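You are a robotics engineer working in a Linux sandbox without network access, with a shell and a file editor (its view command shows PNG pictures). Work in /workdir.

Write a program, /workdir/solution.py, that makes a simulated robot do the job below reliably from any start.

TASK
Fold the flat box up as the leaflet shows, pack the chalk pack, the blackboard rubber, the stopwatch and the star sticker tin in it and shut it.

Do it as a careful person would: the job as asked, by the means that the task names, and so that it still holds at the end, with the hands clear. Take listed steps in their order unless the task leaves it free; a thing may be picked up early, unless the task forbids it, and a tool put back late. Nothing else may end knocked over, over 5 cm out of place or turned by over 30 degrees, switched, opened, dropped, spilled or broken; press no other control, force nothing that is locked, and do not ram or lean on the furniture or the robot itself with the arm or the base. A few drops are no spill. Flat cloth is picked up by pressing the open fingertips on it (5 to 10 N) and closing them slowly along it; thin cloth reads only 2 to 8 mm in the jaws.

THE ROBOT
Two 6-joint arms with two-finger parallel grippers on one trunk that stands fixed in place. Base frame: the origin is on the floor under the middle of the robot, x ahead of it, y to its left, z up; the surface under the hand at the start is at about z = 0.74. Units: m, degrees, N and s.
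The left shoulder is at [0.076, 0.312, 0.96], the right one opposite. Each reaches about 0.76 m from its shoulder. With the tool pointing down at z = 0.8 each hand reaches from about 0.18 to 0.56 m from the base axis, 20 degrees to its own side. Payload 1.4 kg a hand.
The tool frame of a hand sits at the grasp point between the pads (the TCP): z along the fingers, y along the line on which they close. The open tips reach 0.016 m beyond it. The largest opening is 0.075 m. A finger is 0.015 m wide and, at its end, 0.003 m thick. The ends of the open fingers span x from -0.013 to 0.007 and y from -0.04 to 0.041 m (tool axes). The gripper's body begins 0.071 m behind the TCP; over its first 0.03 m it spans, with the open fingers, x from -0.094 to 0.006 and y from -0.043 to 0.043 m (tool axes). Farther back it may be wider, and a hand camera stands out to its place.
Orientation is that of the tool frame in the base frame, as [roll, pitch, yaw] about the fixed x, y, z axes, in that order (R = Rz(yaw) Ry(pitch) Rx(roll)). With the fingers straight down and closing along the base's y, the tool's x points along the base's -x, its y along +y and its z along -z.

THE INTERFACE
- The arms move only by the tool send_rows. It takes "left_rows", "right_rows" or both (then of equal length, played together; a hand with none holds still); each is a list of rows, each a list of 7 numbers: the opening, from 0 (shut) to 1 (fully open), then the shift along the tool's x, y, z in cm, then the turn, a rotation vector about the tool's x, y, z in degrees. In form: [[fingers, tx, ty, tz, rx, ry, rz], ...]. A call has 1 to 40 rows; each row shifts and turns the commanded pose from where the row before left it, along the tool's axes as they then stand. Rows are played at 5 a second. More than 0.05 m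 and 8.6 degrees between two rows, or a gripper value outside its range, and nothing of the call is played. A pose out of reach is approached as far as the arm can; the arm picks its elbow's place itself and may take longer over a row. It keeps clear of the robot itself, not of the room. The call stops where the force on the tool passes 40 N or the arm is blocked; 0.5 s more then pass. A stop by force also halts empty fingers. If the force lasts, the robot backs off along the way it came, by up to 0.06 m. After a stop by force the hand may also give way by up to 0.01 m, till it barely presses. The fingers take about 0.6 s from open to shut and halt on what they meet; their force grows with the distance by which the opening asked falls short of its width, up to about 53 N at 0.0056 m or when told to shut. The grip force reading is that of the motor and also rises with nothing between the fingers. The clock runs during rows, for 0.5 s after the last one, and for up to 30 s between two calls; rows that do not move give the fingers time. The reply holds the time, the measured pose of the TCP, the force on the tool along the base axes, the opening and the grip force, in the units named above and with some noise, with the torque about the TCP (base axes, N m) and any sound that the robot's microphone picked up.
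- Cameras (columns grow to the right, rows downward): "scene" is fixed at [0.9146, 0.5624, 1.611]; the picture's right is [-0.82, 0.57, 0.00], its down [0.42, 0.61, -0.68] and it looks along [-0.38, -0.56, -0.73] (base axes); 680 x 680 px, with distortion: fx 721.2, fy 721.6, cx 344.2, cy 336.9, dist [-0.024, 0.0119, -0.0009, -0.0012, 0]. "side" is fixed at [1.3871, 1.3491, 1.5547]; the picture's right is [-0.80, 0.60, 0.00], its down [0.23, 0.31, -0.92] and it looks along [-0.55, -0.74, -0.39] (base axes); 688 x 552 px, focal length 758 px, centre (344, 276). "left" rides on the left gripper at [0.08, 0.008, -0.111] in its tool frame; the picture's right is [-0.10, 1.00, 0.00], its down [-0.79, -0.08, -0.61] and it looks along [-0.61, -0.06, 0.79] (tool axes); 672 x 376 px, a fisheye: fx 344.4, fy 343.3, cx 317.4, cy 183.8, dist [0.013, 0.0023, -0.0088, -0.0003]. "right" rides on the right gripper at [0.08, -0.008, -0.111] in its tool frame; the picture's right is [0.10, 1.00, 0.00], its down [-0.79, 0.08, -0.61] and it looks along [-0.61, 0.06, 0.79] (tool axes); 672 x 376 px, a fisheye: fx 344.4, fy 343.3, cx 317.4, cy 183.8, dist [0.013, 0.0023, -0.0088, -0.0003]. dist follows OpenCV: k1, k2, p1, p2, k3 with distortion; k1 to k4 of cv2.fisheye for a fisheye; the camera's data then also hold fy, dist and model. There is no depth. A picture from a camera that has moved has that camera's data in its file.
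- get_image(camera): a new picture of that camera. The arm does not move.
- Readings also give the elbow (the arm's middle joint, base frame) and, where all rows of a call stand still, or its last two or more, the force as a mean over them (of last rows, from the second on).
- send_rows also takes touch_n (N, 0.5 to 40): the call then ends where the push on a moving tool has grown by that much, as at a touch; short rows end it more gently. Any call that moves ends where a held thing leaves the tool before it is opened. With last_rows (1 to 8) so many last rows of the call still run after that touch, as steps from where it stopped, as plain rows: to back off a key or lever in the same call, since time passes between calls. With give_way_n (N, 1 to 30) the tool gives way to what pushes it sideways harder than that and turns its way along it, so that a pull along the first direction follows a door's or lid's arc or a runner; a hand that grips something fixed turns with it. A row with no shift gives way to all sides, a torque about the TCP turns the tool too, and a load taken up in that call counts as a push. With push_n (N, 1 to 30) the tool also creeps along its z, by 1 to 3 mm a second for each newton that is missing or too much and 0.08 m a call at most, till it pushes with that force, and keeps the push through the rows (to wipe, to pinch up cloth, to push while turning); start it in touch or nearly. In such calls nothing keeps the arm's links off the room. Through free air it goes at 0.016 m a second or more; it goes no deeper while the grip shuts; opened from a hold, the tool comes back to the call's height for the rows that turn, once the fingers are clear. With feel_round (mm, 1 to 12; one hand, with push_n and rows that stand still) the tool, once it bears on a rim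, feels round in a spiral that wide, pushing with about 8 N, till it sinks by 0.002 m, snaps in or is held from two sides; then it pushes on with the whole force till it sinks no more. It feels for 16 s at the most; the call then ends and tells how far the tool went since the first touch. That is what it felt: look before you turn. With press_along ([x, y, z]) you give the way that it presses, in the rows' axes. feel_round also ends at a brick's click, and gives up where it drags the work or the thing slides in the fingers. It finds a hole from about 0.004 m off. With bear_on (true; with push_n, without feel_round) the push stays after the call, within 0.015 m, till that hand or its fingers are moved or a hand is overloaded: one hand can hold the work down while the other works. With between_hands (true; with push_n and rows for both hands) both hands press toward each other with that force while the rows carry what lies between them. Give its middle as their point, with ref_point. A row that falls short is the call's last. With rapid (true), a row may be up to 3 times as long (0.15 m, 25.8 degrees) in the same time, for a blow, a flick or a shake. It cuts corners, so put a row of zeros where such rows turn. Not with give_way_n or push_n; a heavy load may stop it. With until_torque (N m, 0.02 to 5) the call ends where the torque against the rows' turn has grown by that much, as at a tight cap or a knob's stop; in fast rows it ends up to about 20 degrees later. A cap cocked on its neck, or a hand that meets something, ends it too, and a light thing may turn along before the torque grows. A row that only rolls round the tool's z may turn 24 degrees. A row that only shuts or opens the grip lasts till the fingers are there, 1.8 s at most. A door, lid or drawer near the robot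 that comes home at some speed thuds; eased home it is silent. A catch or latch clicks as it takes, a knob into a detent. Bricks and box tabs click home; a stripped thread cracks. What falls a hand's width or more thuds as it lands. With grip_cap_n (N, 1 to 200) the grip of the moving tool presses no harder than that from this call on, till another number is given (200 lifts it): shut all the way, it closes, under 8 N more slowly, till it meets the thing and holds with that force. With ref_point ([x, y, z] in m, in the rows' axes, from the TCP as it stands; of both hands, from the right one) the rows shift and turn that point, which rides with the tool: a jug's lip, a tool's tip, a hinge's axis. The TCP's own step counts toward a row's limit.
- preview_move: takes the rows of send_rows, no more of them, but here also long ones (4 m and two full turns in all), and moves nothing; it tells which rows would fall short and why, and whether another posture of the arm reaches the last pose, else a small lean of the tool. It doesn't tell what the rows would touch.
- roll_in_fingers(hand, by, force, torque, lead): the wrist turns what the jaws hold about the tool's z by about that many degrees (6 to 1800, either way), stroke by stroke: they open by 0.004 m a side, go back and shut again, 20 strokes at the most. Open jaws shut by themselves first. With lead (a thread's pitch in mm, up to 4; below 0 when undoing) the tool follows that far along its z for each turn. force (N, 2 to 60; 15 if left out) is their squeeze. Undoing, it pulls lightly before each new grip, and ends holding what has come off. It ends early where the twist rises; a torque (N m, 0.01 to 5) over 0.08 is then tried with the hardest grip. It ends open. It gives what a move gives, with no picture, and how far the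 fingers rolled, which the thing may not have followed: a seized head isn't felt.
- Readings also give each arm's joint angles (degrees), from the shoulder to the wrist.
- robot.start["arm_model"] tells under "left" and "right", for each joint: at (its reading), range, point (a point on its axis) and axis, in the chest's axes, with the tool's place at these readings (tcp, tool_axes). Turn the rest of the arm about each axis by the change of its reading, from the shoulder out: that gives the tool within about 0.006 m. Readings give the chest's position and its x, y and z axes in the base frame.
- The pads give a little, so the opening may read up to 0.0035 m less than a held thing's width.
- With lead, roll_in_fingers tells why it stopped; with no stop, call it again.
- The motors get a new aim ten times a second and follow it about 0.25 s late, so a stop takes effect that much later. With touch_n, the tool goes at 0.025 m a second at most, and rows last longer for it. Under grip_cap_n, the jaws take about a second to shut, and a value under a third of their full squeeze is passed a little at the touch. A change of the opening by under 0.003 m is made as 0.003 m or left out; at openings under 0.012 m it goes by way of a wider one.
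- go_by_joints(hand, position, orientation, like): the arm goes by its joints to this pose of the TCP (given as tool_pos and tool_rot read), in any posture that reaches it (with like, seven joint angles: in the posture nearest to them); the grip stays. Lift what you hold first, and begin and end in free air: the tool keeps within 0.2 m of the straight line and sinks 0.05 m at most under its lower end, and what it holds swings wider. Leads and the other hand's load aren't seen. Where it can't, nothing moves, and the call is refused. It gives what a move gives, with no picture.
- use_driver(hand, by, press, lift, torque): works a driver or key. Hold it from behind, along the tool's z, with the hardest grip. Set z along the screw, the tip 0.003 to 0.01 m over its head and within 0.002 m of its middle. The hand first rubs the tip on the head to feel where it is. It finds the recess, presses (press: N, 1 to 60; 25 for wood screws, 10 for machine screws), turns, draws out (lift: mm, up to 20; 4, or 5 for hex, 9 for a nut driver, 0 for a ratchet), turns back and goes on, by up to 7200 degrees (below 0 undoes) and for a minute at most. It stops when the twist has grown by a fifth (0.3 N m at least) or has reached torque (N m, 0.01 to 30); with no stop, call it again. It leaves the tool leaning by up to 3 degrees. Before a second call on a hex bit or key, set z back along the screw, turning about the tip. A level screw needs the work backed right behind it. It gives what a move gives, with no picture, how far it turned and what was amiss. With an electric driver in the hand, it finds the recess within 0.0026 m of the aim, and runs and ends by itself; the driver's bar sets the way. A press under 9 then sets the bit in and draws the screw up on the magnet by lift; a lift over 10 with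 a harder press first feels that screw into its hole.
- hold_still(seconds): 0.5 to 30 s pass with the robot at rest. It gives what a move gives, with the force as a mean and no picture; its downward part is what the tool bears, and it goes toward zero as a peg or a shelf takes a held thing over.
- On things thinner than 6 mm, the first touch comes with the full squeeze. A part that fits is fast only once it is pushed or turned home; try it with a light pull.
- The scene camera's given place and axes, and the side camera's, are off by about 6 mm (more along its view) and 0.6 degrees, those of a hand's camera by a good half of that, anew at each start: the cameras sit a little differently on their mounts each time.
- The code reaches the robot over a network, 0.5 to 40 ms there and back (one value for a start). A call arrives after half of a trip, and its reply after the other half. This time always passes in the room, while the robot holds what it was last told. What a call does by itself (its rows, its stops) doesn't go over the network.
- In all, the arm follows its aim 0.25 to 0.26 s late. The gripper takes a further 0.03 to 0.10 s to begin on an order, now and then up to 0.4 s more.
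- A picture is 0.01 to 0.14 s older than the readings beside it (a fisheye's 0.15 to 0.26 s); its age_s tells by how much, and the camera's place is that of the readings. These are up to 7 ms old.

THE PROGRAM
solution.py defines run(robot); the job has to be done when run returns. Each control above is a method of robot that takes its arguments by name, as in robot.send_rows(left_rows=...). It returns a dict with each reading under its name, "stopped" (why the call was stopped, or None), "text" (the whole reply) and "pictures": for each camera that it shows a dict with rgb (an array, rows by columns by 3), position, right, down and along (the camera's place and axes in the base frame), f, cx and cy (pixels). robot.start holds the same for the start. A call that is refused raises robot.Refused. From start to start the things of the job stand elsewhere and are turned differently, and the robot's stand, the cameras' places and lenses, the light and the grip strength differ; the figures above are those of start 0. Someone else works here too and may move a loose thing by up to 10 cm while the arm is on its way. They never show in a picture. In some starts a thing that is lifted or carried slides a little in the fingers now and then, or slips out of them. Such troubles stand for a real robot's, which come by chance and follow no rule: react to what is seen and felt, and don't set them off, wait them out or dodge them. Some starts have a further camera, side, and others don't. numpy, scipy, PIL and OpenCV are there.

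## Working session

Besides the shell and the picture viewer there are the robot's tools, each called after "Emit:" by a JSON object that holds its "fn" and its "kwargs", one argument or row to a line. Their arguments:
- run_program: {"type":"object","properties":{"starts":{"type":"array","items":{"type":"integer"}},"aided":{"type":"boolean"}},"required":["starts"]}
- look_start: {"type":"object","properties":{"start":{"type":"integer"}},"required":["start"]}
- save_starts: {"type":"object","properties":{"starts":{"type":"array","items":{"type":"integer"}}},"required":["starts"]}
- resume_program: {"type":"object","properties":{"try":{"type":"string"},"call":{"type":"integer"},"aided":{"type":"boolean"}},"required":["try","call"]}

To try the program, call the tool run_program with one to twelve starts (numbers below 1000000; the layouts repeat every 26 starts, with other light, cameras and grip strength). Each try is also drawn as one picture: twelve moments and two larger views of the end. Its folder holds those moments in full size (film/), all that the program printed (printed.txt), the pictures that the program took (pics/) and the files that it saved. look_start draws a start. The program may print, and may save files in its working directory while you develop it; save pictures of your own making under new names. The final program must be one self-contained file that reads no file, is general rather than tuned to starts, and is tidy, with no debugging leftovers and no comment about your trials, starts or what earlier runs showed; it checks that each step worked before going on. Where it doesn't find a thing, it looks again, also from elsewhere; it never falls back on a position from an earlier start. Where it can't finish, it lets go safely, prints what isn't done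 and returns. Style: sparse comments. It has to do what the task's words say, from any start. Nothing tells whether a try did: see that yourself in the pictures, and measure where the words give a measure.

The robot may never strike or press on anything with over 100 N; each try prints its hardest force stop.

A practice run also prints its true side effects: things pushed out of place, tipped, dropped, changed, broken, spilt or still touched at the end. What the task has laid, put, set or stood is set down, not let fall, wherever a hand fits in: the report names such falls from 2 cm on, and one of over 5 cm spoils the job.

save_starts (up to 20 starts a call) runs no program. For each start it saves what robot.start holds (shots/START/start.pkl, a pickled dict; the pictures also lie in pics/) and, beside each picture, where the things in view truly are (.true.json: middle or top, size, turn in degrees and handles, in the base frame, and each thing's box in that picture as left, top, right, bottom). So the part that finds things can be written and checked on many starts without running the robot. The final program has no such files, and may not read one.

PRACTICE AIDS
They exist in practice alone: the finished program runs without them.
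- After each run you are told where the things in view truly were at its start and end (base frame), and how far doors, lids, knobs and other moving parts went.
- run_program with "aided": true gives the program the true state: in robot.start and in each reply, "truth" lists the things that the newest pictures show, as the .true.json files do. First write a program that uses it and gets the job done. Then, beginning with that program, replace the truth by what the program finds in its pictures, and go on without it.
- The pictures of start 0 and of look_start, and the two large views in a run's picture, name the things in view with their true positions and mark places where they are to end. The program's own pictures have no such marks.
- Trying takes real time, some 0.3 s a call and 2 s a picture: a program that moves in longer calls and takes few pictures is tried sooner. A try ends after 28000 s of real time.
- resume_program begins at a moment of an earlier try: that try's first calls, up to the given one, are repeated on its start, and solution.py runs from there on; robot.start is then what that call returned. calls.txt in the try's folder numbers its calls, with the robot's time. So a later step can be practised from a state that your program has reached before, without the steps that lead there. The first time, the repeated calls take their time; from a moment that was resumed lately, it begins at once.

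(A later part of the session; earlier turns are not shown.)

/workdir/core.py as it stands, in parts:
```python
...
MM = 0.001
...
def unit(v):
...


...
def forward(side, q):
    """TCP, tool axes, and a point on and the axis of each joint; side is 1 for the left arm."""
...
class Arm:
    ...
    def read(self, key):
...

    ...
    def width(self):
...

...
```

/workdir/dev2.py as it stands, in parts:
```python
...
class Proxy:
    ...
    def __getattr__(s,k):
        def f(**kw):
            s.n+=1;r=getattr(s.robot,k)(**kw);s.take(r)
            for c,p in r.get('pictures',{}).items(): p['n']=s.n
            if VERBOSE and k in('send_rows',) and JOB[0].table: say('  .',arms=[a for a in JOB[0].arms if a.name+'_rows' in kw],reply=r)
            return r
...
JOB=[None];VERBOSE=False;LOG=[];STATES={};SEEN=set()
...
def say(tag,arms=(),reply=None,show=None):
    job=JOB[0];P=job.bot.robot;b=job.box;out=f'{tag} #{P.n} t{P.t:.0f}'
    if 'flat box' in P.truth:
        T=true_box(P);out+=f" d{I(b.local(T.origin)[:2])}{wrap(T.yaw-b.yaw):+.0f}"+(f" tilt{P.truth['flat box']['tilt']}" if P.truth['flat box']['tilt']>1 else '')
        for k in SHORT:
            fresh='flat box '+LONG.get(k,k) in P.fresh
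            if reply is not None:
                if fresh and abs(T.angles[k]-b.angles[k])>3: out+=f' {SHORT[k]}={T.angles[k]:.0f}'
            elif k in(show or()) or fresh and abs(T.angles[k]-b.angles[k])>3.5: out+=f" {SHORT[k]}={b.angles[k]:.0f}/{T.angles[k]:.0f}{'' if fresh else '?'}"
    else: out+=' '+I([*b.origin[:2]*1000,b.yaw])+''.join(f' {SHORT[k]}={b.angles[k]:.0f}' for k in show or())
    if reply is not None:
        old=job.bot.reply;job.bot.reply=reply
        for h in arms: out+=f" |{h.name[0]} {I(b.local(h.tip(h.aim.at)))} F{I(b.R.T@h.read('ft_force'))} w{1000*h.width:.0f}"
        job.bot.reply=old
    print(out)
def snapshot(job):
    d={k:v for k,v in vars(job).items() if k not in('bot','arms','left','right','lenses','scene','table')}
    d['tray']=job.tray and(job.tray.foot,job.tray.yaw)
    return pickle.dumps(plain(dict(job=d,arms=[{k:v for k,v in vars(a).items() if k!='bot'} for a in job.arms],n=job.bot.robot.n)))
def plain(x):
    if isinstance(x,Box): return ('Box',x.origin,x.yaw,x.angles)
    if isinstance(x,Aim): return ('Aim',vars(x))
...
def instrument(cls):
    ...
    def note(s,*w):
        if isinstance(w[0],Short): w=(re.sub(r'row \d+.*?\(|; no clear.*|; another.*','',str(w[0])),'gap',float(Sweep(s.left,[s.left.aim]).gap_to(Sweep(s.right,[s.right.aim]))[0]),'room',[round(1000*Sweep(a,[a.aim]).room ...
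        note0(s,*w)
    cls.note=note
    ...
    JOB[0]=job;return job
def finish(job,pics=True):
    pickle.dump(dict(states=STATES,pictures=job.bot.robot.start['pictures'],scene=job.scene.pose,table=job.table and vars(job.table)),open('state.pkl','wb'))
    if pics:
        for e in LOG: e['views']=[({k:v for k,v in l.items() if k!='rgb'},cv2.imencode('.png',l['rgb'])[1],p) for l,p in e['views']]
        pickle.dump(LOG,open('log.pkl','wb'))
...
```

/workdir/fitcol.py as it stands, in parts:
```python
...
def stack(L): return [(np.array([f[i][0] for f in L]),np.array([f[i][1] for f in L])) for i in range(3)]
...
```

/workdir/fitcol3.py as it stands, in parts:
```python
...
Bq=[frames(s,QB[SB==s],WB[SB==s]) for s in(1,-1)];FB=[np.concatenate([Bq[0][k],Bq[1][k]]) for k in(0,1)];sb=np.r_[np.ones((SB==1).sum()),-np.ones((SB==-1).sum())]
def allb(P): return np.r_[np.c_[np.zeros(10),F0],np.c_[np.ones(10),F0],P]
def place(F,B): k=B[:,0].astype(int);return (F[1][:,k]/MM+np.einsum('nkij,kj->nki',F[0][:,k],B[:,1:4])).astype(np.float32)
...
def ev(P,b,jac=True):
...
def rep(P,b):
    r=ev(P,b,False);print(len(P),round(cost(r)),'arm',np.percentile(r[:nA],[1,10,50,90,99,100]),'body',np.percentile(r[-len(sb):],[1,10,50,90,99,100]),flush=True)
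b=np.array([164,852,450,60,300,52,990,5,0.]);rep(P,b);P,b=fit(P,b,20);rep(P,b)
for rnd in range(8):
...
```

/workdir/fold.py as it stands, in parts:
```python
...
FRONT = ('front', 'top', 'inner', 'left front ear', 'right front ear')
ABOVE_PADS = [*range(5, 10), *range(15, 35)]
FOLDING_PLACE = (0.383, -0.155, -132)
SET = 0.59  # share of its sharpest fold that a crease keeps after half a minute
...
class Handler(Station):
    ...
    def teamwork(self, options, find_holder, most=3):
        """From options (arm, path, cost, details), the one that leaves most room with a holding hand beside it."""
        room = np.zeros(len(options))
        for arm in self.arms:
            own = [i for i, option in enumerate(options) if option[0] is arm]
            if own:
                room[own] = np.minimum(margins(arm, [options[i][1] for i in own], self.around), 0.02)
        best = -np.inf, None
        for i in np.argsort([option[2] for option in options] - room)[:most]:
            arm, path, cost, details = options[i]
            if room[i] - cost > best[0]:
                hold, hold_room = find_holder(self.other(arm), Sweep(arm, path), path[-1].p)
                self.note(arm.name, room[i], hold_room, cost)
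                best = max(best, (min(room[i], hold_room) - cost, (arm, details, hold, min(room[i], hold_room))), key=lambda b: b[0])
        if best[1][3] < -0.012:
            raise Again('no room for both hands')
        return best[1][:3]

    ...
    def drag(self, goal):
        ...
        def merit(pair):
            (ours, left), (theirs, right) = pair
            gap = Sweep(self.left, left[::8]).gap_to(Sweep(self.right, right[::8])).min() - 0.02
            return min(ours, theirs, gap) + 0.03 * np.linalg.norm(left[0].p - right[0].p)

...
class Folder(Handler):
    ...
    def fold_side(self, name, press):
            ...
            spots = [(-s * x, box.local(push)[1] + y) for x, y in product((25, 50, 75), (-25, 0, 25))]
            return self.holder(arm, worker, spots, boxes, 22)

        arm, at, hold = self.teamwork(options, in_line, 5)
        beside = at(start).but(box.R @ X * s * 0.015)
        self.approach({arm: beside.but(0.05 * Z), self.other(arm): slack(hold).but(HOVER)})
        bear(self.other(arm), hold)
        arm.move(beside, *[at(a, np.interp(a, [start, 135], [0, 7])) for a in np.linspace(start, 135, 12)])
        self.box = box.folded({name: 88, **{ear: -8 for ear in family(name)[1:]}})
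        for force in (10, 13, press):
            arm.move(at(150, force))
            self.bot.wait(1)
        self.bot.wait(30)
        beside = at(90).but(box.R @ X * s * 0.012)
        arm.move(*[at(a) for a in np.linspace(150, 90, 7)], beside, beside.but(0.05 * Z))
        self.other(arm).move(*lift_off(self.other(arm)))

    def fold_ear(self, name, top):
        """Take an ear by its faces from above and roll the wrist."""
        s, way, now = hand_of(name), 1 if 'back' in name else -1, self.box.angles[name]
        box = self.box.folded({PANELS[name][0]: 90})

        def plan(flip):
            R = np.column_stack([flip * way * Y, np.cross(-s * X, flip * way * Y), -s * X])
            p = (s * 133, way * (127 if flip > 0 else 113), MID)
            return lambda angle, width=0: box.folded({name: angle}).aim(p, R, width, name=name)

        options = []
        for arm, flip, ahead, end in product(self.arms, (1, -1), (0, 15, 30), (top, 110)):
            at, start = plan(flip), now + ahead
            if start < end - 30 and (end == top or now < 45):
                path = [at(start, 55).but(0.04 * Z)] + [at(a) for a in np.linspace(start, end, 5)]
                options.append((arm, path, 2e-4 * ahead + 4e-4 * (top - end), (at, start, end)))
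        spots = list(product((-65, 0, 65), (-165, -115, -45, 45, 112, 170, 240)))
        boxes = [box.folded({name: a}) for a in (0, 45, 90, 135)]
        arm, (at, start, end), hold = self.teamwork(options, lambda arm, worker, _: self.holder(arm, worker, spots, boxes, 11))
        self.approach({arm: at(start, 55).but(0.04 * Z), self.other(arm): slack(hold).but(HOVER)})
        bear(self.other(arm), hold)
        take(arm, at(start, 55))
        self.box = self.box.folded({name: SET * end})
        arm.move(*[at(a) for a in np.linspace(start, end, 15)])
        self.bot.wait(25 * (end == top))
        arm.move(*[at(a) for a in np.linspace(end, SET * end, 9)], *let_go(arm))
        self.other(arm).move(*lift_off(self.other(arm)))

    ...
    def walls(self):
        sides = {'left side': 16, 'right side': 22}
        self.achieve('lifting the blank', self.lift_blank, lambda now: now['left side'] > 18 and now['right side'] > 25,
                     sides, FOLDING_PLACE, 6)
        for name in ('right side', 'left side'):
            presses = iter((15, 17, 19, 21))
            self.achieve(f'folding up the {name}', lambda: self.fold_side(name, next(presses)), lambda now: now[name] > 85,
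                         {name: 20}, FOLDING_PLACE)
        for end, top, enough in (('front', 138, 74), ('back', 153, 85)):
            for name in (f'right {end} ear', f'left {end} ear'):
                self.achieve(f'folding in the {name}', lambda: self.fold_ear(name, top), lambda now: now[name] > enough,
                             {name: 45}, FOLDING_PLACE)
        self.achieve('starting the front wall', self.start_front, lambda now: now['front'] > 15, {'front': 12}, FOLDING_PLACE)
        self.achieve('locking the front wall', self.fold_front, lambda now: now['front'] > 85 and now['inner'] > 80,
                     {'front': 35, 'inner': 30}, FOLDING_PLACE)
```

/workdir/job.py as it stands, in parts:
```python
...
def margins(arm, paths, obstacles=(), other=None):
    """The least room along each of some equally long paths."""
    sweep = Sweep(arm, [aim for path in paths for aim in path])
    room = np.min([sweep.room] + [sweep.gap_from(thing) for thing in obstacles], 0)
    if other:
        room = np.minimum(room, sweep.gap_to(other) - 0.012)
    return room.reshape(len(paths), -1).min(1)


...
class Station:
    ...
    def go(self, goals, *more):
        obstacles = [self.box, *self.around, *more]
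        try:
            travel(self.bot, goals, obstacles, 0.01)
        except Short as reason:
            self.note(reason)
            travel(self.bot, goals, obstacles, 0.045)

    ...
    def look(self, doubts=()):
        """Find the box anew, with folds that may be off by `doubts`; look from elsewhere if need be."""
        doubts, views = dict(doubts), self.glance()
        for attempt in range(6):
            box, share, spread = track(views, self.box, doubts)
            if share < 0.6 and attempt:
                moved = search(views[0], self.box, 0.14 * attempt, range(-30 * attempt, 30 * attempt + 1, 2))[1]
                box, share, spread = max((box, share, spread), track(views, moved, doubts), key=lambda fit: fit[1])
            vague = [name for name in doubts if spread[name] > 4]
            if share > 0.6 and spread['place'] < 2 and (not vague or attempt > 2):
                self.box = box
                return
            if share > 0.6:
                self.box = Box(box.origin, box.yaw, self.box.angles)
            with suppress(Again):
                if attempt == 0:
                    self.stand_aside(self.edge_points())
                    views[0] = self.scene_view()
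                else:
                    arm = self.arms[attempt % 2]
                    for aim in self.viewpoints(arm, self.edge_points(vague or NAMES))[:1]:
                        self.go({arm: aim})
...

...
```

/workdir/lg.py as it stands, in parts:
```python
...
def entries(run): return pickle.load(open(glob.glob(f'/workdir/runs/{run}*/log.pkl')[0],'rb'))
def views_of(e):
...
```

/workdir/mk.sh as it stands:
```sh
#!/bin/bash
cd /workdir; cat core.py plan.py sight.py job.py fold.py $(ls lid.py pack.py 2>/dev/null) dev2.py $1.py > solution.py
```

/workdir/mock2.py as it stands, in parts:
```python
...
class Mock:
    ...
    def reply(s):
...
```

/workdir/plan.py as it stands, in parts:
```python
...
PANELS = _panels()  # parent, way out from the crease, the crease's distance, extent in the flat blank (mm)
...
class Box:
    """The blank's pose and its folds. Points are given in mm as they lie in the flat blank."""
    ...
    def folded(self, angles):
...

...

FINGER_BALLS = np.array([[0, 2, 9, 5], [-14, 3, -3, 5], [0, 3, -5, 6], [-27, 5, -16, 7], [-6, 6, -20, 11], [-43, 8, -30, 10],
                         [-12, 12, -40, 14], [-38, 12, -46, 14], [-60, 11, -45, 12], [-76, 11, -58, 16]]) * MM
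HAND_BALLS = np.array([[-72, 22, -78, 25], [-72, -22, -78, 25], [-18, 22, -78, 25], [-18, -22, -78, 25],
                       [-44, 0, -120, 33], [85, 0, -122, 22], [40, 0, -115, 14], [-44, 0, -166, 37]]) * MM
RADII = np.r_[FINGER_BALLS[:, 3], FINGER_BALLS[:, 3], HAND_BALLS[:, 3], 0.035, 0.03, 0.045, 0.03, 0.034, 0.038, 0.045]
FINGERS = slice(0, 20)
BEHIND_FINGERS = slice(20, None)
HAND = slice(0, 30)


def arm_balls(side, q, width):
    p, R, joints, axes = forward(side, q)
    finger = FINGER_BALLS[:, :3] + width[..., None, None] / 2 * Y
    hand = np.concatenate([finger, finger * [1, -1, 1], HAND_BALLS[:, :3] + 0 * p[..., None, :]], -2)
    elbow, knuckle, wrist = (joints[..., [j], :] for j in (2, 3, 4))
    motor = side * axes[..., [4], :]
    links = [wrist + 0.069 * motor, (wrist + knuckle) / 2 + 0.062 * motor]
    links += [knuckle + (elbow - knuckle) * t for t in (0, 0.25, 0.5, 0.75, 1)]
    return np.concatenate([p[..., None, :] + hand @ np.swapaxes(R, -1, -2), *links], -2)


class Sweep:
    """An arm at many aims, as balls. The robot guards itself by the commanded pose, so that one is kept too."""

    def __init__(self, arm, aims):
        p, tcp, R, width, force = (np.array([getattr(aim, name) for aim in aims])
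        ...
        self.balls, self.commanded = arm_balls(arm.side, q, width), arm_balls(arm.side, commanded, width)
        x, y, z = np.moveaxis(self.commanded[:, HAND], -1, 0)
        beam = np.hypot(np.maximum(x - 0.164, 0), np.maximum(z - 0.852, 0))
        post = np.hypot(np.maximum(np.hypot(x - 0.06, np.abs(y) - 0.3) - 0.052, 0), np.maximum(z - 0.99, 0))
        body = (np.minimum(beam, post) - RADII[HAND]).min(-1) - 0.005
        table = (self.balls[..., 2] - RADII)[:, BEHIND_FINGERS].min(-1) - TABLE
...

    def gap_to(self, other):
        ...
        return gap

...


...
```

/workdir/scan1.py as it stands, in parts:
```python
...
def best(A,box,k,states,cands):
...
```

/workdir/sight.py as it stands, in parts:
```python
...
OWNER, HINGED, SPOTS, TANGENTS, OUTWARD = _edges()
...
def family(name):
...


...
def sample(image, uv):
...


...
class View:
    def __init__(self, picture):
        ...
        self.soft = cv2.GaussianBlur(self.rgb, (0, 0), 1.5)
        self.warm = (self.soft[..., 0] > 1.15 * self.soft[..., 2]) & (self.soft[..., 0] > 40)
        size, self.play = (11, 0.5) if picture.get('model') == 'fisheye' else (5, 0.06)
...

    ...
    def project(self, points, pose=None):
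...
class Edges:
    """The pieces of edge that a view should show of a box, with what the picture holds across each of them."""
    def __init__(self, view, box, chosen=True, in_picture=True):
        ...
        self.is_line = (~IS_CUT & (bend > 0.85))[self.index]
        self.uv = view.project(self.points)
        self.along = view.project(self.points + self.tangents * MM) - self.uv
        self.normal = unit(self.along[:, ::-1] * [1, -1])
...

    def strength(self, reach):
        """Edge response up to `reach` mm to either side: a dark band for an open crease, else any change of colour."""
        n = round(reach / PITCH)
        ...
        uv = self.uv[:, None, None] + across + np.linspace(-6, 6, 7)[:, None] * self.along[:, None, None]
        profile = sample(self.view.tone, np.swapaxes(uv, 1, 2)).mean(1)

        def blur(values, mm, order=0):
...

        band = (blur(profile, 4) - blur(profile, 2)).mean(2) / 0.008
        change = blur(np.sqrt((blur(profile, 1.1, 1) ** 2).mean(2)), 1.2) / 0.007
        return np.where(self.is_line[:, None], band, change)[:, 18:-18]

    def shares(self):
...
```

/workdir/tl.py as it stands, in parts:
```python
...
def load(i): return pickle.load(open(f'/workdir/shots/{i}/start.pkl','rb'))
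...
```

```bash
cd /workdir && python - <<'E'
s=open('plan.py').read()
a=s.index("FINGER_BALLS =");b=s.index("class Sweep:")
s=s[:a]+'''FINGER_BALLS = np.array([[0, 2, 9, 5], [-14, 3, -3, 5], [0, 3, -5, 6], [-27, 5, -16, 7], [-6, 6, -20, 11], [-43, 8, -30, 10],
                         [-12, 12, -40, 14], [-38, 12, -46, 14], [-60, 11, -45, 12], [-76, 11, -58, 16],
                         [-90, 18, -59, 8], [-2, 19, -54, 9]]) * MM
HAND_BALLS = np.array([[-72, 22, -78, 25], [-72, -22, -78, 25], [-18, 22, -78, 25], [-18, -22, -78, 25], [-92, 31, -72, 10],
                       [-92, -31, -72, 10], [-44, 0, -120, 33], [88, 0, -121, 18], [40, 0, -117, 12], [-44, 0, -166, 37]]) * MM
LINK_BALLS = {3: np.array([[84, 5, 64, 38], [52, 2, 63, 38], [6, -5, 2, 50], [72, -22, 83, 14]]) * MM,
              2: np.array([[6, -11, 10, 57], [41, -43, 42, 48], [140, -4, 21, 35], [218, 5, 8, 51]]) * MM,
              1: np.array([[90, -3, 6, 44]]) * MM}
RADII = np.concatenate([FINGER_BALLS, FINGER_BALLS, HAND_BALLS, *LINK_BALLS.values()])[:, 3]
FINGERS, BEHIND_FINGERS, HAND = slice(0, 24), slice(24, None), slice(0, 34)
ABOVE_PADS = [*range(5, 12), *range(17, 34)]


def arm_balls(side, q, width):
    p, R, joints, axes = forward(side, q)
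    finger = FINGER_BALLS[:, :3] + width[..., None, None] / 2 * Y
    hand = np.concatenate([finger, finger * [1, -1, 1], HAND_BALLS[:, :3] + 0 * p[..., None, :]], -2)
    balls, across = [p[..., None, :] + hand @ np.swapaxes(R, -1, -2)], axes[..., 1, :]
    for j, link in LINK_BALLS.items():
        along = unit(joints[..., j + 1, :] - joints[..., j, :])
        balls.append(joints[..., [j], :] + link[:, :3] @ np.stack([along, side * across, np.cross(along, across)], -2))
    return np.concatenate(balls, -2)


'''+s[b:]
open('plan.py','w').write(s)
s=open('fold.py').read().replace("ABOVE_PADS = [*range(5, 10), *range(15, 35)]\n","");open('fold.py','w').write(s)
E
python - <<'E'
s=open('fitcol3.py').read().split("b=np.array([164")[0]
s=s.replace("np.zeros(10)","np.zeros(12)").replace("np.ones(10)","np.ones(12)").replace("[:,20:]","[:,24:]")
exec(s)
P0=[[2,*h] for h in HAND_BALLS/MM]
P=np.array(P0+[[6-j,*x] for j,l in LINK_BALLS.items() for x in l/MM],float)
b=np.array([158,856,430,65,298,52,1023,5,-8.])
for it in range(25):
    res,J,info=ev(P,b);J[:,:40]=0;w=W*np.where(res>0,2,1)/np.sqrt(9+res**2*np.where(res>0,2,1));H=J.T@(J*w[:,None]);H[-2,-2]+=1e6;d=-np.linalg.solve(H+np.eye(len(H)),J.T@(w*res));P[:,1:]+=d[:-9].reshape(-1,4);b=b+d[-9:]
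rep(P,b);print(P[10:].round().astype(int).tolist(),b)
E
```

```text
19 18730 arm [-14.4  -6.5  -0.4   8.8  14.4  18.4] body [-17.1  -7.7  -0.9   4.4  12.4 104.3]
[[3, 83, 7, 63, 44], [3, 53, 2, 60, 45], [3, 7, -3, 3, 57], [3, 80, -18, 77, 25], [4, -7, -7, -5, 62], [4, 42, -42, 42, 51], [4, 140, -7, 22, 36], [4, 224, 1, 11, 54], [5, 83, -15, -6, 58]] [ 157.7  855.2  429.    63.4  297.7   50.6 1018.9    5.   -17.5]
```

```bash
cd /workdir && python - <<'E'
s=open('plan.py').read()
a=s.index("LINK_BALLS =");b=s.index("RADII =")
s=s[:a]+'''LINK_BALLS = {3: np.array([[83, 7, 63, 44], [53, 2, 60, 45], [7, -3, 3, 57], [80, -18, 77, 25]]) * MM,
              2: np.array([[-7, -7, -5, 62], [42, -42, 42, 51], [140, -7, 22, 36], [224, 1, 11, 54]]) * MM,
              1: np.array([[83, -15, -6, 58]]) * MM}
'''+s[b:]
s=s.replace("np.maximum(z - 0.99, 0)","np.maximum(z - 1.02, 0)").replace("np.hypot(x - 0.06, np.abs(y) - 0.3) - 0.052","np.hypot(x - 0.063, np.abs(y) - 0.298) - 0.056")
s=s.replace("x, y, z = np.moveaxis(self.commanded[:, HAND], -1, 0)","x, y, z = np.moveaxis(self.commanded[:, :-3], -1, 0)").replace("(np.minimum(beam, post) - RADII[HAND])","(np.minimum(beam, post) - RADII[:-3])")
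open('plan.py','w').write(s)
s=open('job.py').read()
s=s.replace("sweep.gap_to(other) - 0.012","sweep.gap_to(other)").replace("obstacles, 0.01)","obstacles, 0)").replace("obstacles, 0.045)","obstacles, 0.03)")
open('job.py','w').write(s)
s=open('fold.py').read()
s=s.replace(".min() - 0.02\n            return min(ours",".min() - 0.01\n            return min(ours").replace("if best[1][3] < -0.012:","if best[1][3] < -0.008:")
open('fold.py','w').write(s)
E
export OMP_NUM_THREADS=1 OPENBLAS_NUM_THREADS=1; python mock2.py 'j.walls()' 14 0 10 15 16 20| sed 's/\( !no room for both hands\)\+/ !room/g'; python lg.py 062 0 3 4 6 7 8 11 2
```

```text
14: |lb 17(383,-145,-132) |rs 15 |ls 12 |rfe 11 |lfe 9 |rbe 20 |lbe 20 |fw 12 |fw 11 [249c 7s]
0: |lb 12(373,-145,-135) |rs 4 |ls 20 |rfe 7 |lfe 9 |rbe 20 |lbe 20 |fw 12 |fw 12 [251c 7s]
10: |lb 18(383,-175,-129) |rs 20 |ls 17 |rfe -6 |lfe -2 |rbe 20 |lbe 20 |fw 18 |fw 15 [251c 6s]
15: |lb 3 |rs -6 |ls -1 |rfe -2 |lfe 9 |rbe 20 |lbe 20 |fw 13 |fw 20 [237c 6s]
16: |lb 2(373,-125,-138) |rs -6 |ls 15 |rfe -2 |lfe 9 |rbe 20 |lbe 20 |fw 13 |fw 15 [251c 7s]
20: |lb 3(373,-177,-142) |rs -5 |ls 17 |rfe 20 |lfe 9 |rbe 20 |lbe 20 |fw 12(383,-155,-135) |fw 19 [279c 8s]
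0 # 166 prior d(-2,5)-0 Rs=88/87 RF=-8/-13 RB=-8/-13 -> d(-1,5)-0 Rs=84/87 RF=-8/-13 RB=-9/-13 v3 s0.87 {'place': 0.8, 'Rs': 2.7} 1.1s
3 # 245 prior d(8,5)+1 Ls=88/85 Rs=87/90 LF=-8/-3 RF=-8/-25 LB=-8/-3 RB=-9/-25 -> d(-1,4)-0 Ls=84/85 LF=-7/-3 RF=-8/-25 LB=-7/-3 RB=-7/-25 v3 s0.82 {'place': 0.8, 'Ls': 2.2} 1.2s
4 # 263 prior d(-1,4)-0 Ls=84/85 LF=-7/-3 RF=-8/-25 LB=-7/-3 RB=-7/-25 -> d(0,5)+0 Ls=86/85 Rs=85/90 RF=-8/-25 LB=-7/-3 RB=-7/-25 v3 s0.78 {'place': 1.0, 'Ls': 1.6} 1.0s
6 # 296 prior d(-1,4)+0 RF=81/82 LB=-7/-3 RB=-7/-25 -> d(-1,4)+0 RF=83/82 LB=-6/-3 RB=-6/-25 v3 s0.82 {'place': 0.9, 'RF': 7.6} 1.7s
7 # 300 prior d(-1,4)+0 RF=81/82 RB=-7/-25 -> d(-2,3)+0 RF=83/82 RB=-6/-25 v4 s0.83 {'place': 0.7, 'RF': 6.0} 2.3s
8 # 304 prior d(-2,3)+0 RF=81/82 RB=-7/-25 -> d(-1,4)-0 RF=82/82 RB=-6/-25 v5 s0.84 {'place': 0.7, 'RF': 3.4} 2.8s
11 # 392 prior d(-1,4)-0 LB=90/-3 -> d(-1,4)-0 LB=-3/-3 v3 s0.86 {'place': 0.9, 'LB': 4.4} 1.4s
2 # 214 prior d(-2,5)+0 Rs=88/90 RF=-8/-25 RB=-8/-25 -> d(-2,5)-0 Rs=87/90 RF=-8/-25 RB=-9/-25 v3 s0.81 {'place': 0.8, 'Rs': 2.4} 1.1s
```

View /workdir/v/a.png

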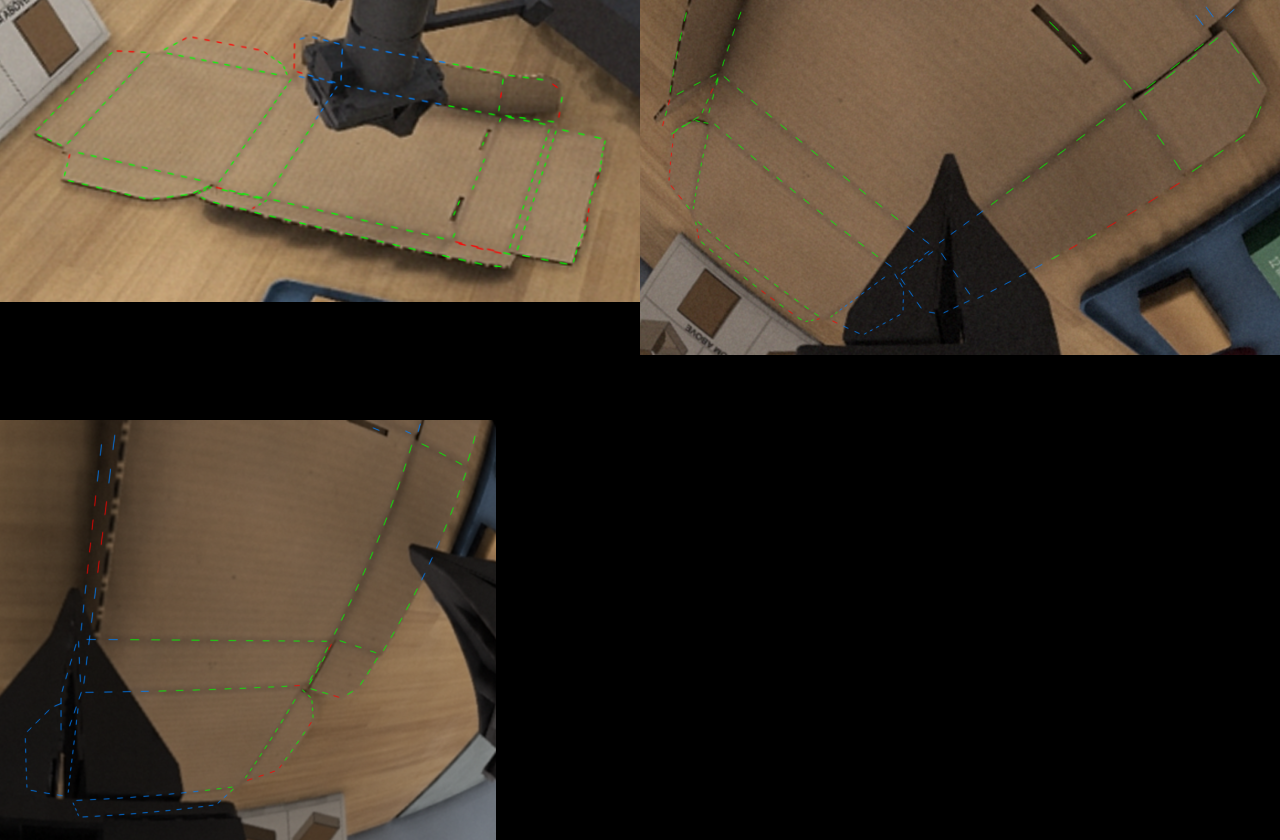

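```bash
cd /workdir && python - <<'E'
exec(open('lg.py').read().split("if __name__")[0])
e=entries('062')[2];v=views_of(e)[2];E=Edges(v,Box(*e['prior'][1:]));print(E.uv.min(0),E.uv.max(0))
x0=int(E.uv.min(0)[0])
for r in(20,60,100): print([tuple(v.soft[r,x].astype(int).tolist()) for x in range(x0+10,x0+110,10)])
print([tuple(v.soft[r,x0+40].astype(int).tolist()) for r in range(160,360,20)])
for n in range(0,26,2):
    v=View(load(n)['pictures']['right']);f=np.r_[v.soft[290:360,150:200].reshape(-1,3),v.soft[290:360,450:500].reshape(-1,3)];f=f[f.max(1)<70]
    if len(f): print(n,np.median(f,0).round(),np.percentile(f[:,0]-1.15*f[:,2],[50,90,99]),end=' | ')
E
```

```text
[264.8   6.1] [641.7 332. ]
[(88, 69, 48), (84, 66, 46), (81, 63, 44), (75, 58, 40), (65, 49, 34), (37, 27, 18), (37, 27, 19), (39, 30, 21), (78, 61, 45), (86, 67, 49)]
[(84, 66, 46), (82, 64, 45), (79, 62, 43), (73, 56, 39), (53, 40, 28), (36, 27, 18), (43, 32, 22), (51, 41, 30), (80, 62, 45), (88, 69, 51)]
[(75, 58, 39), (73, 56, 39), (70, 53, 37), (62, 47, 33), (43, 33, 22), (42, 32, 22), (51, 39, 27), (75, 58, 42), (82, 64, 47), (89, 70, 52)]
[(22, 19, 16), (23, 21, 19), (21, 18, 16), (8, 7, 6), (6, 5, 5), (6, 5, 5), (6, 5, 5), (7, 6, 6), (20, 18, 17), (11, 10, 10)]
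0 [26. 29. 32.] [-11.6  -9.   -7. ] | 2 [21. 26. 26.] [-9.1 -6.  -3.8] | 4 [27. 28. 30.] [-8.3 -2.6 -1.1] | 6 [28. 28. 26.] [-2.1  1.   4.4] | 8 [25. 30. 32.] [-11.9  -9.1  -6.7] | 10 [22. 25. 26.] [-8.2 -5.8 -2.2] | 12 [24. 27. 31.] [-12.8  -9.8  -7. ] | 14 [25. 23. 21.] [-2.5  1.9  7.4] | 16 [31. 31. 33.] [-7.1 -3.4  0.8] | 18 [17. 18. 19.] [-5.3 -2.6 -0.2] | 20 [20. 20. 19.] [-2.4  0.2  4.5] | 22 [24. 24. 24.] [-3.5 -1.9  1.8] | 24 [24. 23. 21.] [-1.1  1.3  3.2] | 
```

```bash
cd /workdir && sed -i 's/self.warm = (self.soft\[..., 0\] > 1.15 \* self.soft\[..., 2\]) & (self.soft\[..., 0\] > 40)/self.warm = self.soft[..., 0] > 1.15 * self.soft[..., 2] + 5/' sight.py && grep -n "self.warm =" sight.py && OMP_NUM_THREADS=1 python lg.py 062 0 2 4 6 9 10 11 12 13 14 15 16 3 | sed 's/prior.*->//'
```

```text
76:        self.warm = self.soft[..., 0] > 1.15 * self.soft[..., 2] + 5
0 # 166  d(-2,5)-0 Rs=82/87 RF=-8/-13 RB=-9/-13 v3 s0.86 {'place': 0.8, 'Rs': 3.1} 1.2s
2 # 214  d(-1,5)-0 Rs=87/90 RF=-8/-25 RB=-9/-25 v3 s0.83 {'place': 0.7, 'Rs': 1.6} 1.2s
4 # 263  d(0,5)+0 Ls=86/85 Rs=85/90 RF=-8/-25 LB=-7/-3 RB=-7/-25 v3 s0.78 {'place': 1.0, 'Ls': 2.2} 1.1s
6 # 296  d(-1,4)+0 RF=83/82 LB=-6/-3 RB=-6/-25 v3 s0.82 {'place': 0.9, 'RF': 7.7} 1.8s
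9 # 338  d(0,5)-0 LF=80/80 RB=-6/-20 v3 s0.80 {'place': 0.9, 'LF': 3.3} 1.6s
10 # 366  d(0,4)-0 RB=90/91 v3 s0.84 {'place': 1.0, 'RB': 3.2} 1.6s
11 # 392  d(-1,4)-0 LB=-3/-3 v3 s0.86 {'place': 0.9, 'LB': 4.9} 1.5s
12 # 397  d(-1,4)-0 LB=-2/-3 v3 s0.84 {'place': 0.9, 'LB': 4.3} 1.5s
13 # 401  d(-1,4)-0 LB=-2/-3 v4 s0.85 {'place': 0.7, 'LB': 1.6} 2.0s
14 # 427  d(-1,3)-0 LB=92/92 v3 s0.84 {'place': 0.9, 'LB': 5.8} 1.4s
15 # 432  d(-1,4)-0 LB=91/92 v3 s0.83 {'place': 0.9, 'LB': 5.9} 1.5s
16 # 436  d(-1,3)+0 LB=92/92 v4 s0.84 {'place': 0.7, 'LB': 2.1} 2.0s
3 # 245  d(-1,4)-0 Ls=85/85 LF=-7/-3 RF=-8/-25 LB=-7/-3 RB=-7/-25 v3 s0.80 {'place': 0.8, 'Ls': 1.6} 1.1s
```

View /workdir/v/a.png

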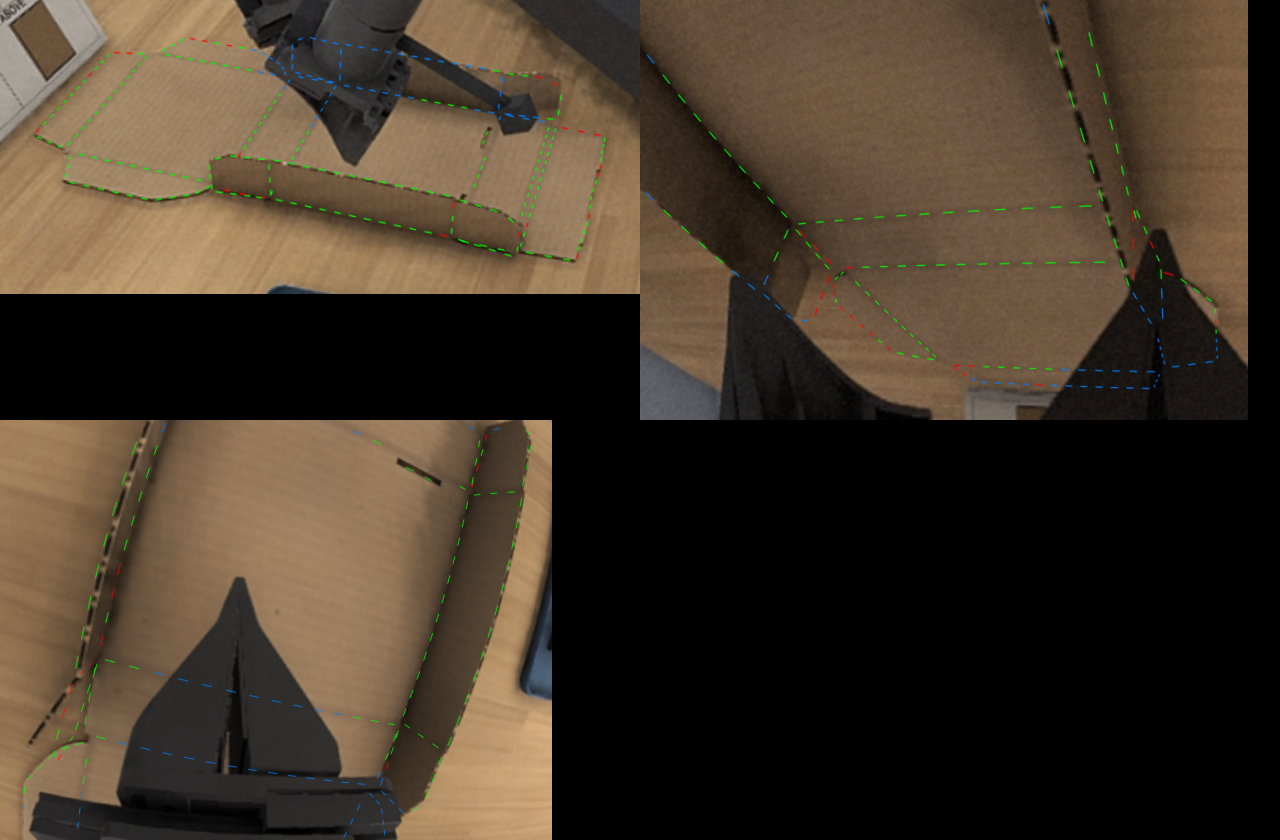

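```bash
cd /workdir && python - <<'E'
s=open('sight.py').read()
s=s.replace('''        profile = sample(self.view.tone, np.swapaxes(uv, 1, 2)).mean(1)
''','''        strips = sample(self.view.tone, np.swapaxes(uv, 1, 2))
        profile, ripple = strips.mean(1), strips.mean(3).std(1)
''')
s=s.replace('''        return np.where(self.is_line[:, None], band, change)[:, 18:-18]
''','''        flutes = np.maximum(blur(ripple, 1.3) - blur(ripple, 4), 0) / 0.006
        change = np.where(self.is_face[:, None], 0.8 * blur(change, 1) + flutes, change)
        return np.where(self.is_line[:, None], band, change)[:, 18:-18]
''')
s=s.replace("2.5) ** 2","2.5) ** 2").replace("change = blur(np.sqrt((blur(profile, 1.1, 1) ** 2).mean(2)), 1.2) / 0.007","change = blur(np.sqrt((blur(profile, 1.1, 1) ** 2).mean(2)), 1.2) / 0.007")
s=s.replace('''        self.uv = view.project(self.points)
''','''        self.is_face = ((sight * OUTWARD).sum(1) > 0.35)[self.index]
        self.uv = view.project(self.points)
''')
s=s.replace('a dark band for an open crease, else any change of colour."""','a dark band for an open crease, else flutes or a change of colour."""')
open('sight.py','w').write(s)
E
OMP_NUM_THREADS=1 python lg.py 062 0 2 4 6 9 10 11 14 17 3 | sed 's/prior.*->//'; OMP_NUM_THREADS=1 python lg.py 061 0 2| sed 's/prior.*->//';OMP_NUM_THREADS=1 python lg.py 060 1| sed 's/prior.*->//'
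```

```text
0 # 166  d(-1,5)-0 Rs=85/87 RF=-8/-13 RB=-9/-13 v3 s0.86 {'place': 0.8, 'Rs': 2.3} 1.3s
2 # 214  d(-1,5)-0 Rs=89/90 RF=-8/-25 RB=-8/-25 v3 s0.83 {'place': 0.7, 'Rs': 1.7} 1.3s
4 # 263  d(0,5)-0 Ls=86/85 Rs=86/90 RF=-8/-25 LB=-7/-3 RB=-7/-25 v3 s0.78 {'place': 1.0, 'Ls': 0.9} 1.2s
6 # 296  d(-2,3)-0 RF=83/82 LB=-6/-3 RB=-5/-25 v3 s0.83 {'place': 0.9, 'RF': 5.3} 2.2s
9 # 338  d(1,5)-0 LF=80/80 LB=-6/-3 RB=-6/-20 v3 s0.82 {'place': 0.9, 'LF': 2.6} 1.9s
10 # 366  d(0,4)-0 RB=90/91 v3 s0.85 {'place': 0.9, 'RB': 3.0} 1.8s
11 # 392  d(-1,4)-0 LB=-2/-3 v3 s0.87 {'place': 0.8, 'LB': 5.3} 1.8s
14 # 427  d(-1,4)-0 LB=92/92 v3 s0.84 {'place': 0.9, 'LB': 7.0} 1.8s
17 # 464  d(0,5)-0 F=22/21 v3 s0.82 {'place': 0.9, 'F': 1.1} 1.1s
3 # 245  d(-1,4)-0 Ls=84/85 RF=-8/-25 LB=-7/-3 RB=-8/-25 v3 s0.82 {'place': 0.8, 'Ls': 1.3} 1.3s
0 # 166  d(-1,6)-0 Rs=62/62 RF=-17/-0 RB=-16/-0 v3 s0.84 {'place': 0.6, 'Rs': 3.5, 'RF': 7.8, 'RB': 8.0} 2.7s
2 # 175  d(-1,6)+0 Rs=62/62 RF=-2/-0 RB=-16/-0? v4 s0.85 {'place': 0.6, 'Rs': 2.3, 'RF': 6.9, 'RB': 10.3} 3.2s
1 # 135  d(-3,4)-1 Ls=25/26 Rs=47/46 v3 s0.87 {'place': 0.7, 'Ls': 2.7, 'Rs': 2.2} 1.8s
```

```bash
cd /workdir && python - <<'E'
s=open('dev2.py').read()
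s=s.replace("if VERBOSE and k in('send_rows',) and JOB[0].table: say(","if k in('send_rows','hold_still') and JOB[0] and JOB[0].table and kw.get('seconds',9)>2: say(")
s=s.replace("arms=[a for a in JOB[0].arms if a.name+'_rows' in kw]","arms=[a for a in JOB[0].arms if a.name+'_rows' in kw or a.busy]")
s=s.replace("""        job.bot.reply=old
    print(out)""","""        job.bot.reply=old
        out+=''.join(' '+l[:60] for l in reply['text'].split('\\n') if 'click' in l or 'thud' in l or 'stopped' in l)
    if reply is None or VERBOSE: print(out)
    else: MOVES.append(out)
MOVES=[];_print=print
def print(*a,**k):
    _print(*a,**k);MOVES.append(' '.join(map(str,a)))""")
s=s.replace("""def finish(job,pics=True):
""","""def finish(job,pics=True):
    open('moves.txt','w').write('\\n'.join(MOVES))
""")
s=s.replace("""        note0(s,*w)""","""        if w[0] in('left','right'): return MOVES.append('    '+' '.join(str(round(1000*x) if isinstance(x,(float,np.floating)) else x) for x in w))
        note0(s,*w)""").replace("[:150]","[:200]")
open('dev2.py','w').write(s)

s=open('job.py').read()
s=s.replace("vague = [name for name in doubts if spread[name] > 4]","vague = [name for name in list(doubts)[:1] if spread[name] > max(3, doubts[name] / 6)]")
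open('job.py','w').write(s)
s=open('fold.py').read()
s=s.replace("for force in (10, 13, press):","for force in np.linspace(10, press, 4):").replace("{name: 88, **{ear: -8 for ear","{name: 90, **{ear: -20 for ear")
s=s.replace("presses = iter((15, 17, 19, 21))","presses = iter((18, 21, 23, 25))").replace("now[name] > 85,\n                         {name: 20}","now[name] > 87,\n                         {name: 16, **dict.fromkeys(family(name)[1:], 14)}")
s=s.replace("self.box.folded({PANELS[name][0]: 90})","self.box.folded({PANELS[name][0]: 92})")
open('fold.py','w').write(s)
E
./mk.sh x2
```

```text
(no output)
```

Emit:
{"fn": "resume_program", "kwargs": {
  "try": "060_start14",
  "call": 135,
  "aided": true
}}

```text
start 14: the program ran to its end; ended at 995 s after 515 calls; force stops 0; side effects: none; picture: runs/064_start14/film.png
truly, at the start (base frame, m): flat box middle [0.364, -0.112, 0.741], turned -132.0 degrees; chalk pack middle [0.488, 0.113, 0.754], turned 51.0 degrees; flat box inside top [0.366, -0.113, 0.743], turned -132.0 degrees; blackboard rubber middle [0.558, 0.051, 0.754], turned 44.0 degrees; stopwatch middle [0.563, 0.197, 0.753], turned 58.0 degrees; star sticker tin middle [0.633, 0.132, 0.753], turned 33.0 degrees; flat box front wall middle [0.282, -0.038, 0.741], turned to -0.0 degrees (shut 90.0, open 0.0); flat box right side middle [0.28, -0.206, 0.741], turned to 0.0 degrees (shut 90.0, open 0.0); flat box wall top middle [0.261, -0.019, 0.741], turned to -0.0 degrees (shut 90.0, open 0.0); flat box left front ear middle [0.365, 0.057, 0.741], turned to -0.0 degrees (shut 90.0, open 0.0); flat box right front ear middle [0.196, -0.131, 0.741], turned to -0.0 degrees (shut 90.0, open 0.0); flat box inner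 wall middle [0.241, -0.001, 0.741], turned to -0.0 degrees (shut 90.0, open 0.0); flat box back wall middle [0.447, -0.187, 0.741], turned to -0.0 degrees (shut 90.0, open 0.0); flat box left side middle [0.449, -0.018, 0.741], turned to 0.0 degrees (shut 90.0, open 0.0); flat box right back ear middle [0.362, -0.28, 0.741], turned to 0.0 degrees (shut 90.0, open 0.0); desk things tray middle [0.558, 0.119, 0.746], turned 48.0 degrees
truly, at the end (base frame, m): flat box middle [0.362, -0.152, 0.742], turned -123.0 degrees; chalk pack middle [0.488, 0.113, 0.754], turned 51.0 degrees; flat box inside top [0.363, -0.153, 0.743], turned -123.0 degrees; blackboard rubber middle [0.558, 0.051, 0.754], turned 44.0 degrees; stopwatch middle [0.563, 0.197, 0.753], turned 58.0 degrees; star sticker tin middle [0.633, 0.132, 0.753], turned 33.0 degrees; flat box inner wall middle [0.25, -0.078, 0.801], turned to 14.2 degrees (shut 90.0, open 0.0); flat box wall top middle [0.255, -0.082, 0.774], turned to 28.5 degrees (shut 90.0, open 0.0); flat box left front ear middle [0.343, 0.009, 0.764], turned to -44.2 degrees (shut 90.0, open 0.0); flat box front wall middle [0.273, -0.093, 0.756], turned to 36.5 degrees (shut 90.0, open 0.0); desk things tray middle [0.558, 0.119, 0.746], turned 48.0 degrees; flat box right front ear middle [0.249, -0.165, 0.767], turned to 82.9 degrees (shut 90.0, open 0.0); flat box left side middle [0.419, -0.065, 0.766], turned to 84.4 degrees (shut 90.0, open 0.0); flat box right side middle [0.305, -0.237, 0.766], turned to 87.7 degrees (shut 90.0, open 0.0); flat box left back ear middle [0.516, -0.107, 0.764], turned to -42.4 degrees (shut 90.0, open 0.0)
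truly, parts that move: flat box front wall turns from 90 (shut) to 0 (open) degrees: -0 at the start, -6.1 to 90.1 on the way, 36.5 at the end; flat box right side turns from 90 (shut) to 0 (open) degrees: 0 at the start, 0 to 158.1 on the way, 87.7 at the end; flat box wall top turns from 90 (shut) to 0 (open) degrees: -0 at the start, -0.1 to 98.7 on the way, 28.5 at the end; flat box left front ear turns from 90 (shut) to 0 (open) degrees: -0 at the start, -79.4 to 1.2 on the way, -44.2 at the end; flat box right front ear turns from 90 (shut) to 0 (open) degrees: -0 at the start, -70.1 to 138.3 on the way, 82.9 at the end; flat box inner wall turns from 90 (shut) to 0 (open) degrees: -0 at the start, -0 to 48.5 on the way, 14.2 at the end; flat box back wall turns from 90 (shut) to 0 (open) degrees: -0 at the start, -2.1 to 1.5 on the way, -0 at the end; flat box left side turns from 90 (shut) to 0 (open) degrees: 0 at the start, 0 to 159.8 on the way, 84.4 at the end
folding up the right side at (384,-133,225)
  look v3 s0.87 #174 t248 d(-1,5)-0 Rs=86/88 RF=-10/-15 RB=-15/-15
  look v2 s0.87 #191 t265 d(-1,4)-0 RF=-10/-15
  look v3 s0.85 #227 t327 d(-2,5)-0 Rs=94/95 RF=-38/-40 RB=-33/-40
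folding up the left side at (381,-156,225)
  look v3 s0.79 #261 t389 d(-2,4)-0 Ls=95/96 LF=-25/-43 LB=-13/-43 RB=-34/-40
folding in the right front ear at (377,-160,226)
  look v3 s0.83 #289 t452 d(-2,4)-0 RF=83/82 RB=-35/-40
folding in the left front ear at (378,-160,226)
  look v5 s0.79 #328 t539 d(-1,4)-0 LF=-2/-43 LB=-13/-43
    left hand would fall short: row 16: the arm would meet the other arm; short by 0.011 m and 2.0 degrees gap -9 room [39, 62] ['(46,34,77,67,84,99)', '(33,7,121,50,91,61)']
  look v4 s0.79 #368 t628 d(-1,4)-0 LF=92/-43 LB=-14/-43
folding in the right back ear at (379,-163,225)
  look v3 s0.78 #396 t694 d(-2,5)-0 LF=92/-43 RB=90/91
folding in the left back ear at (379,-163,226)
  look v5 s0.80 #435 t779 d(-1,5)-0 LF=92/-43 LB=156/-42
starting the front wall at (381,-162,226)
  look v3 s0.77 #463 t816 d(0,6)-0 Ls=83/96 Rs=86/90 LF=92/-43 F=23/21
locking the front wall at (382,-161,225)
    stopped in row 1 (left hand): the held thing left the tool; the commanded pose is now the measured one
  look v3 s0.76 #512 t854 d(-2,5)-0 LF=86/-45 LB=157/-42 F=54/51 I=61/27
  look v4 s0.77 #583 t913 d(0,4)+0 LF=91/-44 LB=157/-42 F=48/51 T=82/29 I=146/14
  look v2 s0.70 #600 t932 d(0,5)-0 LF=91/-44 RF=89/85 LB=157/-42 F=45/40 T=81/28 I=146/14
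  look v3 s0.71 #621 t957 d(0,5)-0 LF=92/-44 RF=90/83 LB=158/-42 F=43/37 T=83/29 I=147/14
  look v3 s0.77 #632 t970 d(0,5)-0 LF=91/-44 LB=158/-42 F=43/36 T=82/28 I=147/14
    the box has moved
  look v4 s0.72 #650 t995 d(-1,5)+0 LF=91/-44 RF=90/83 LB=160/-42 F=89/36 T=82/28 I=157/14
```

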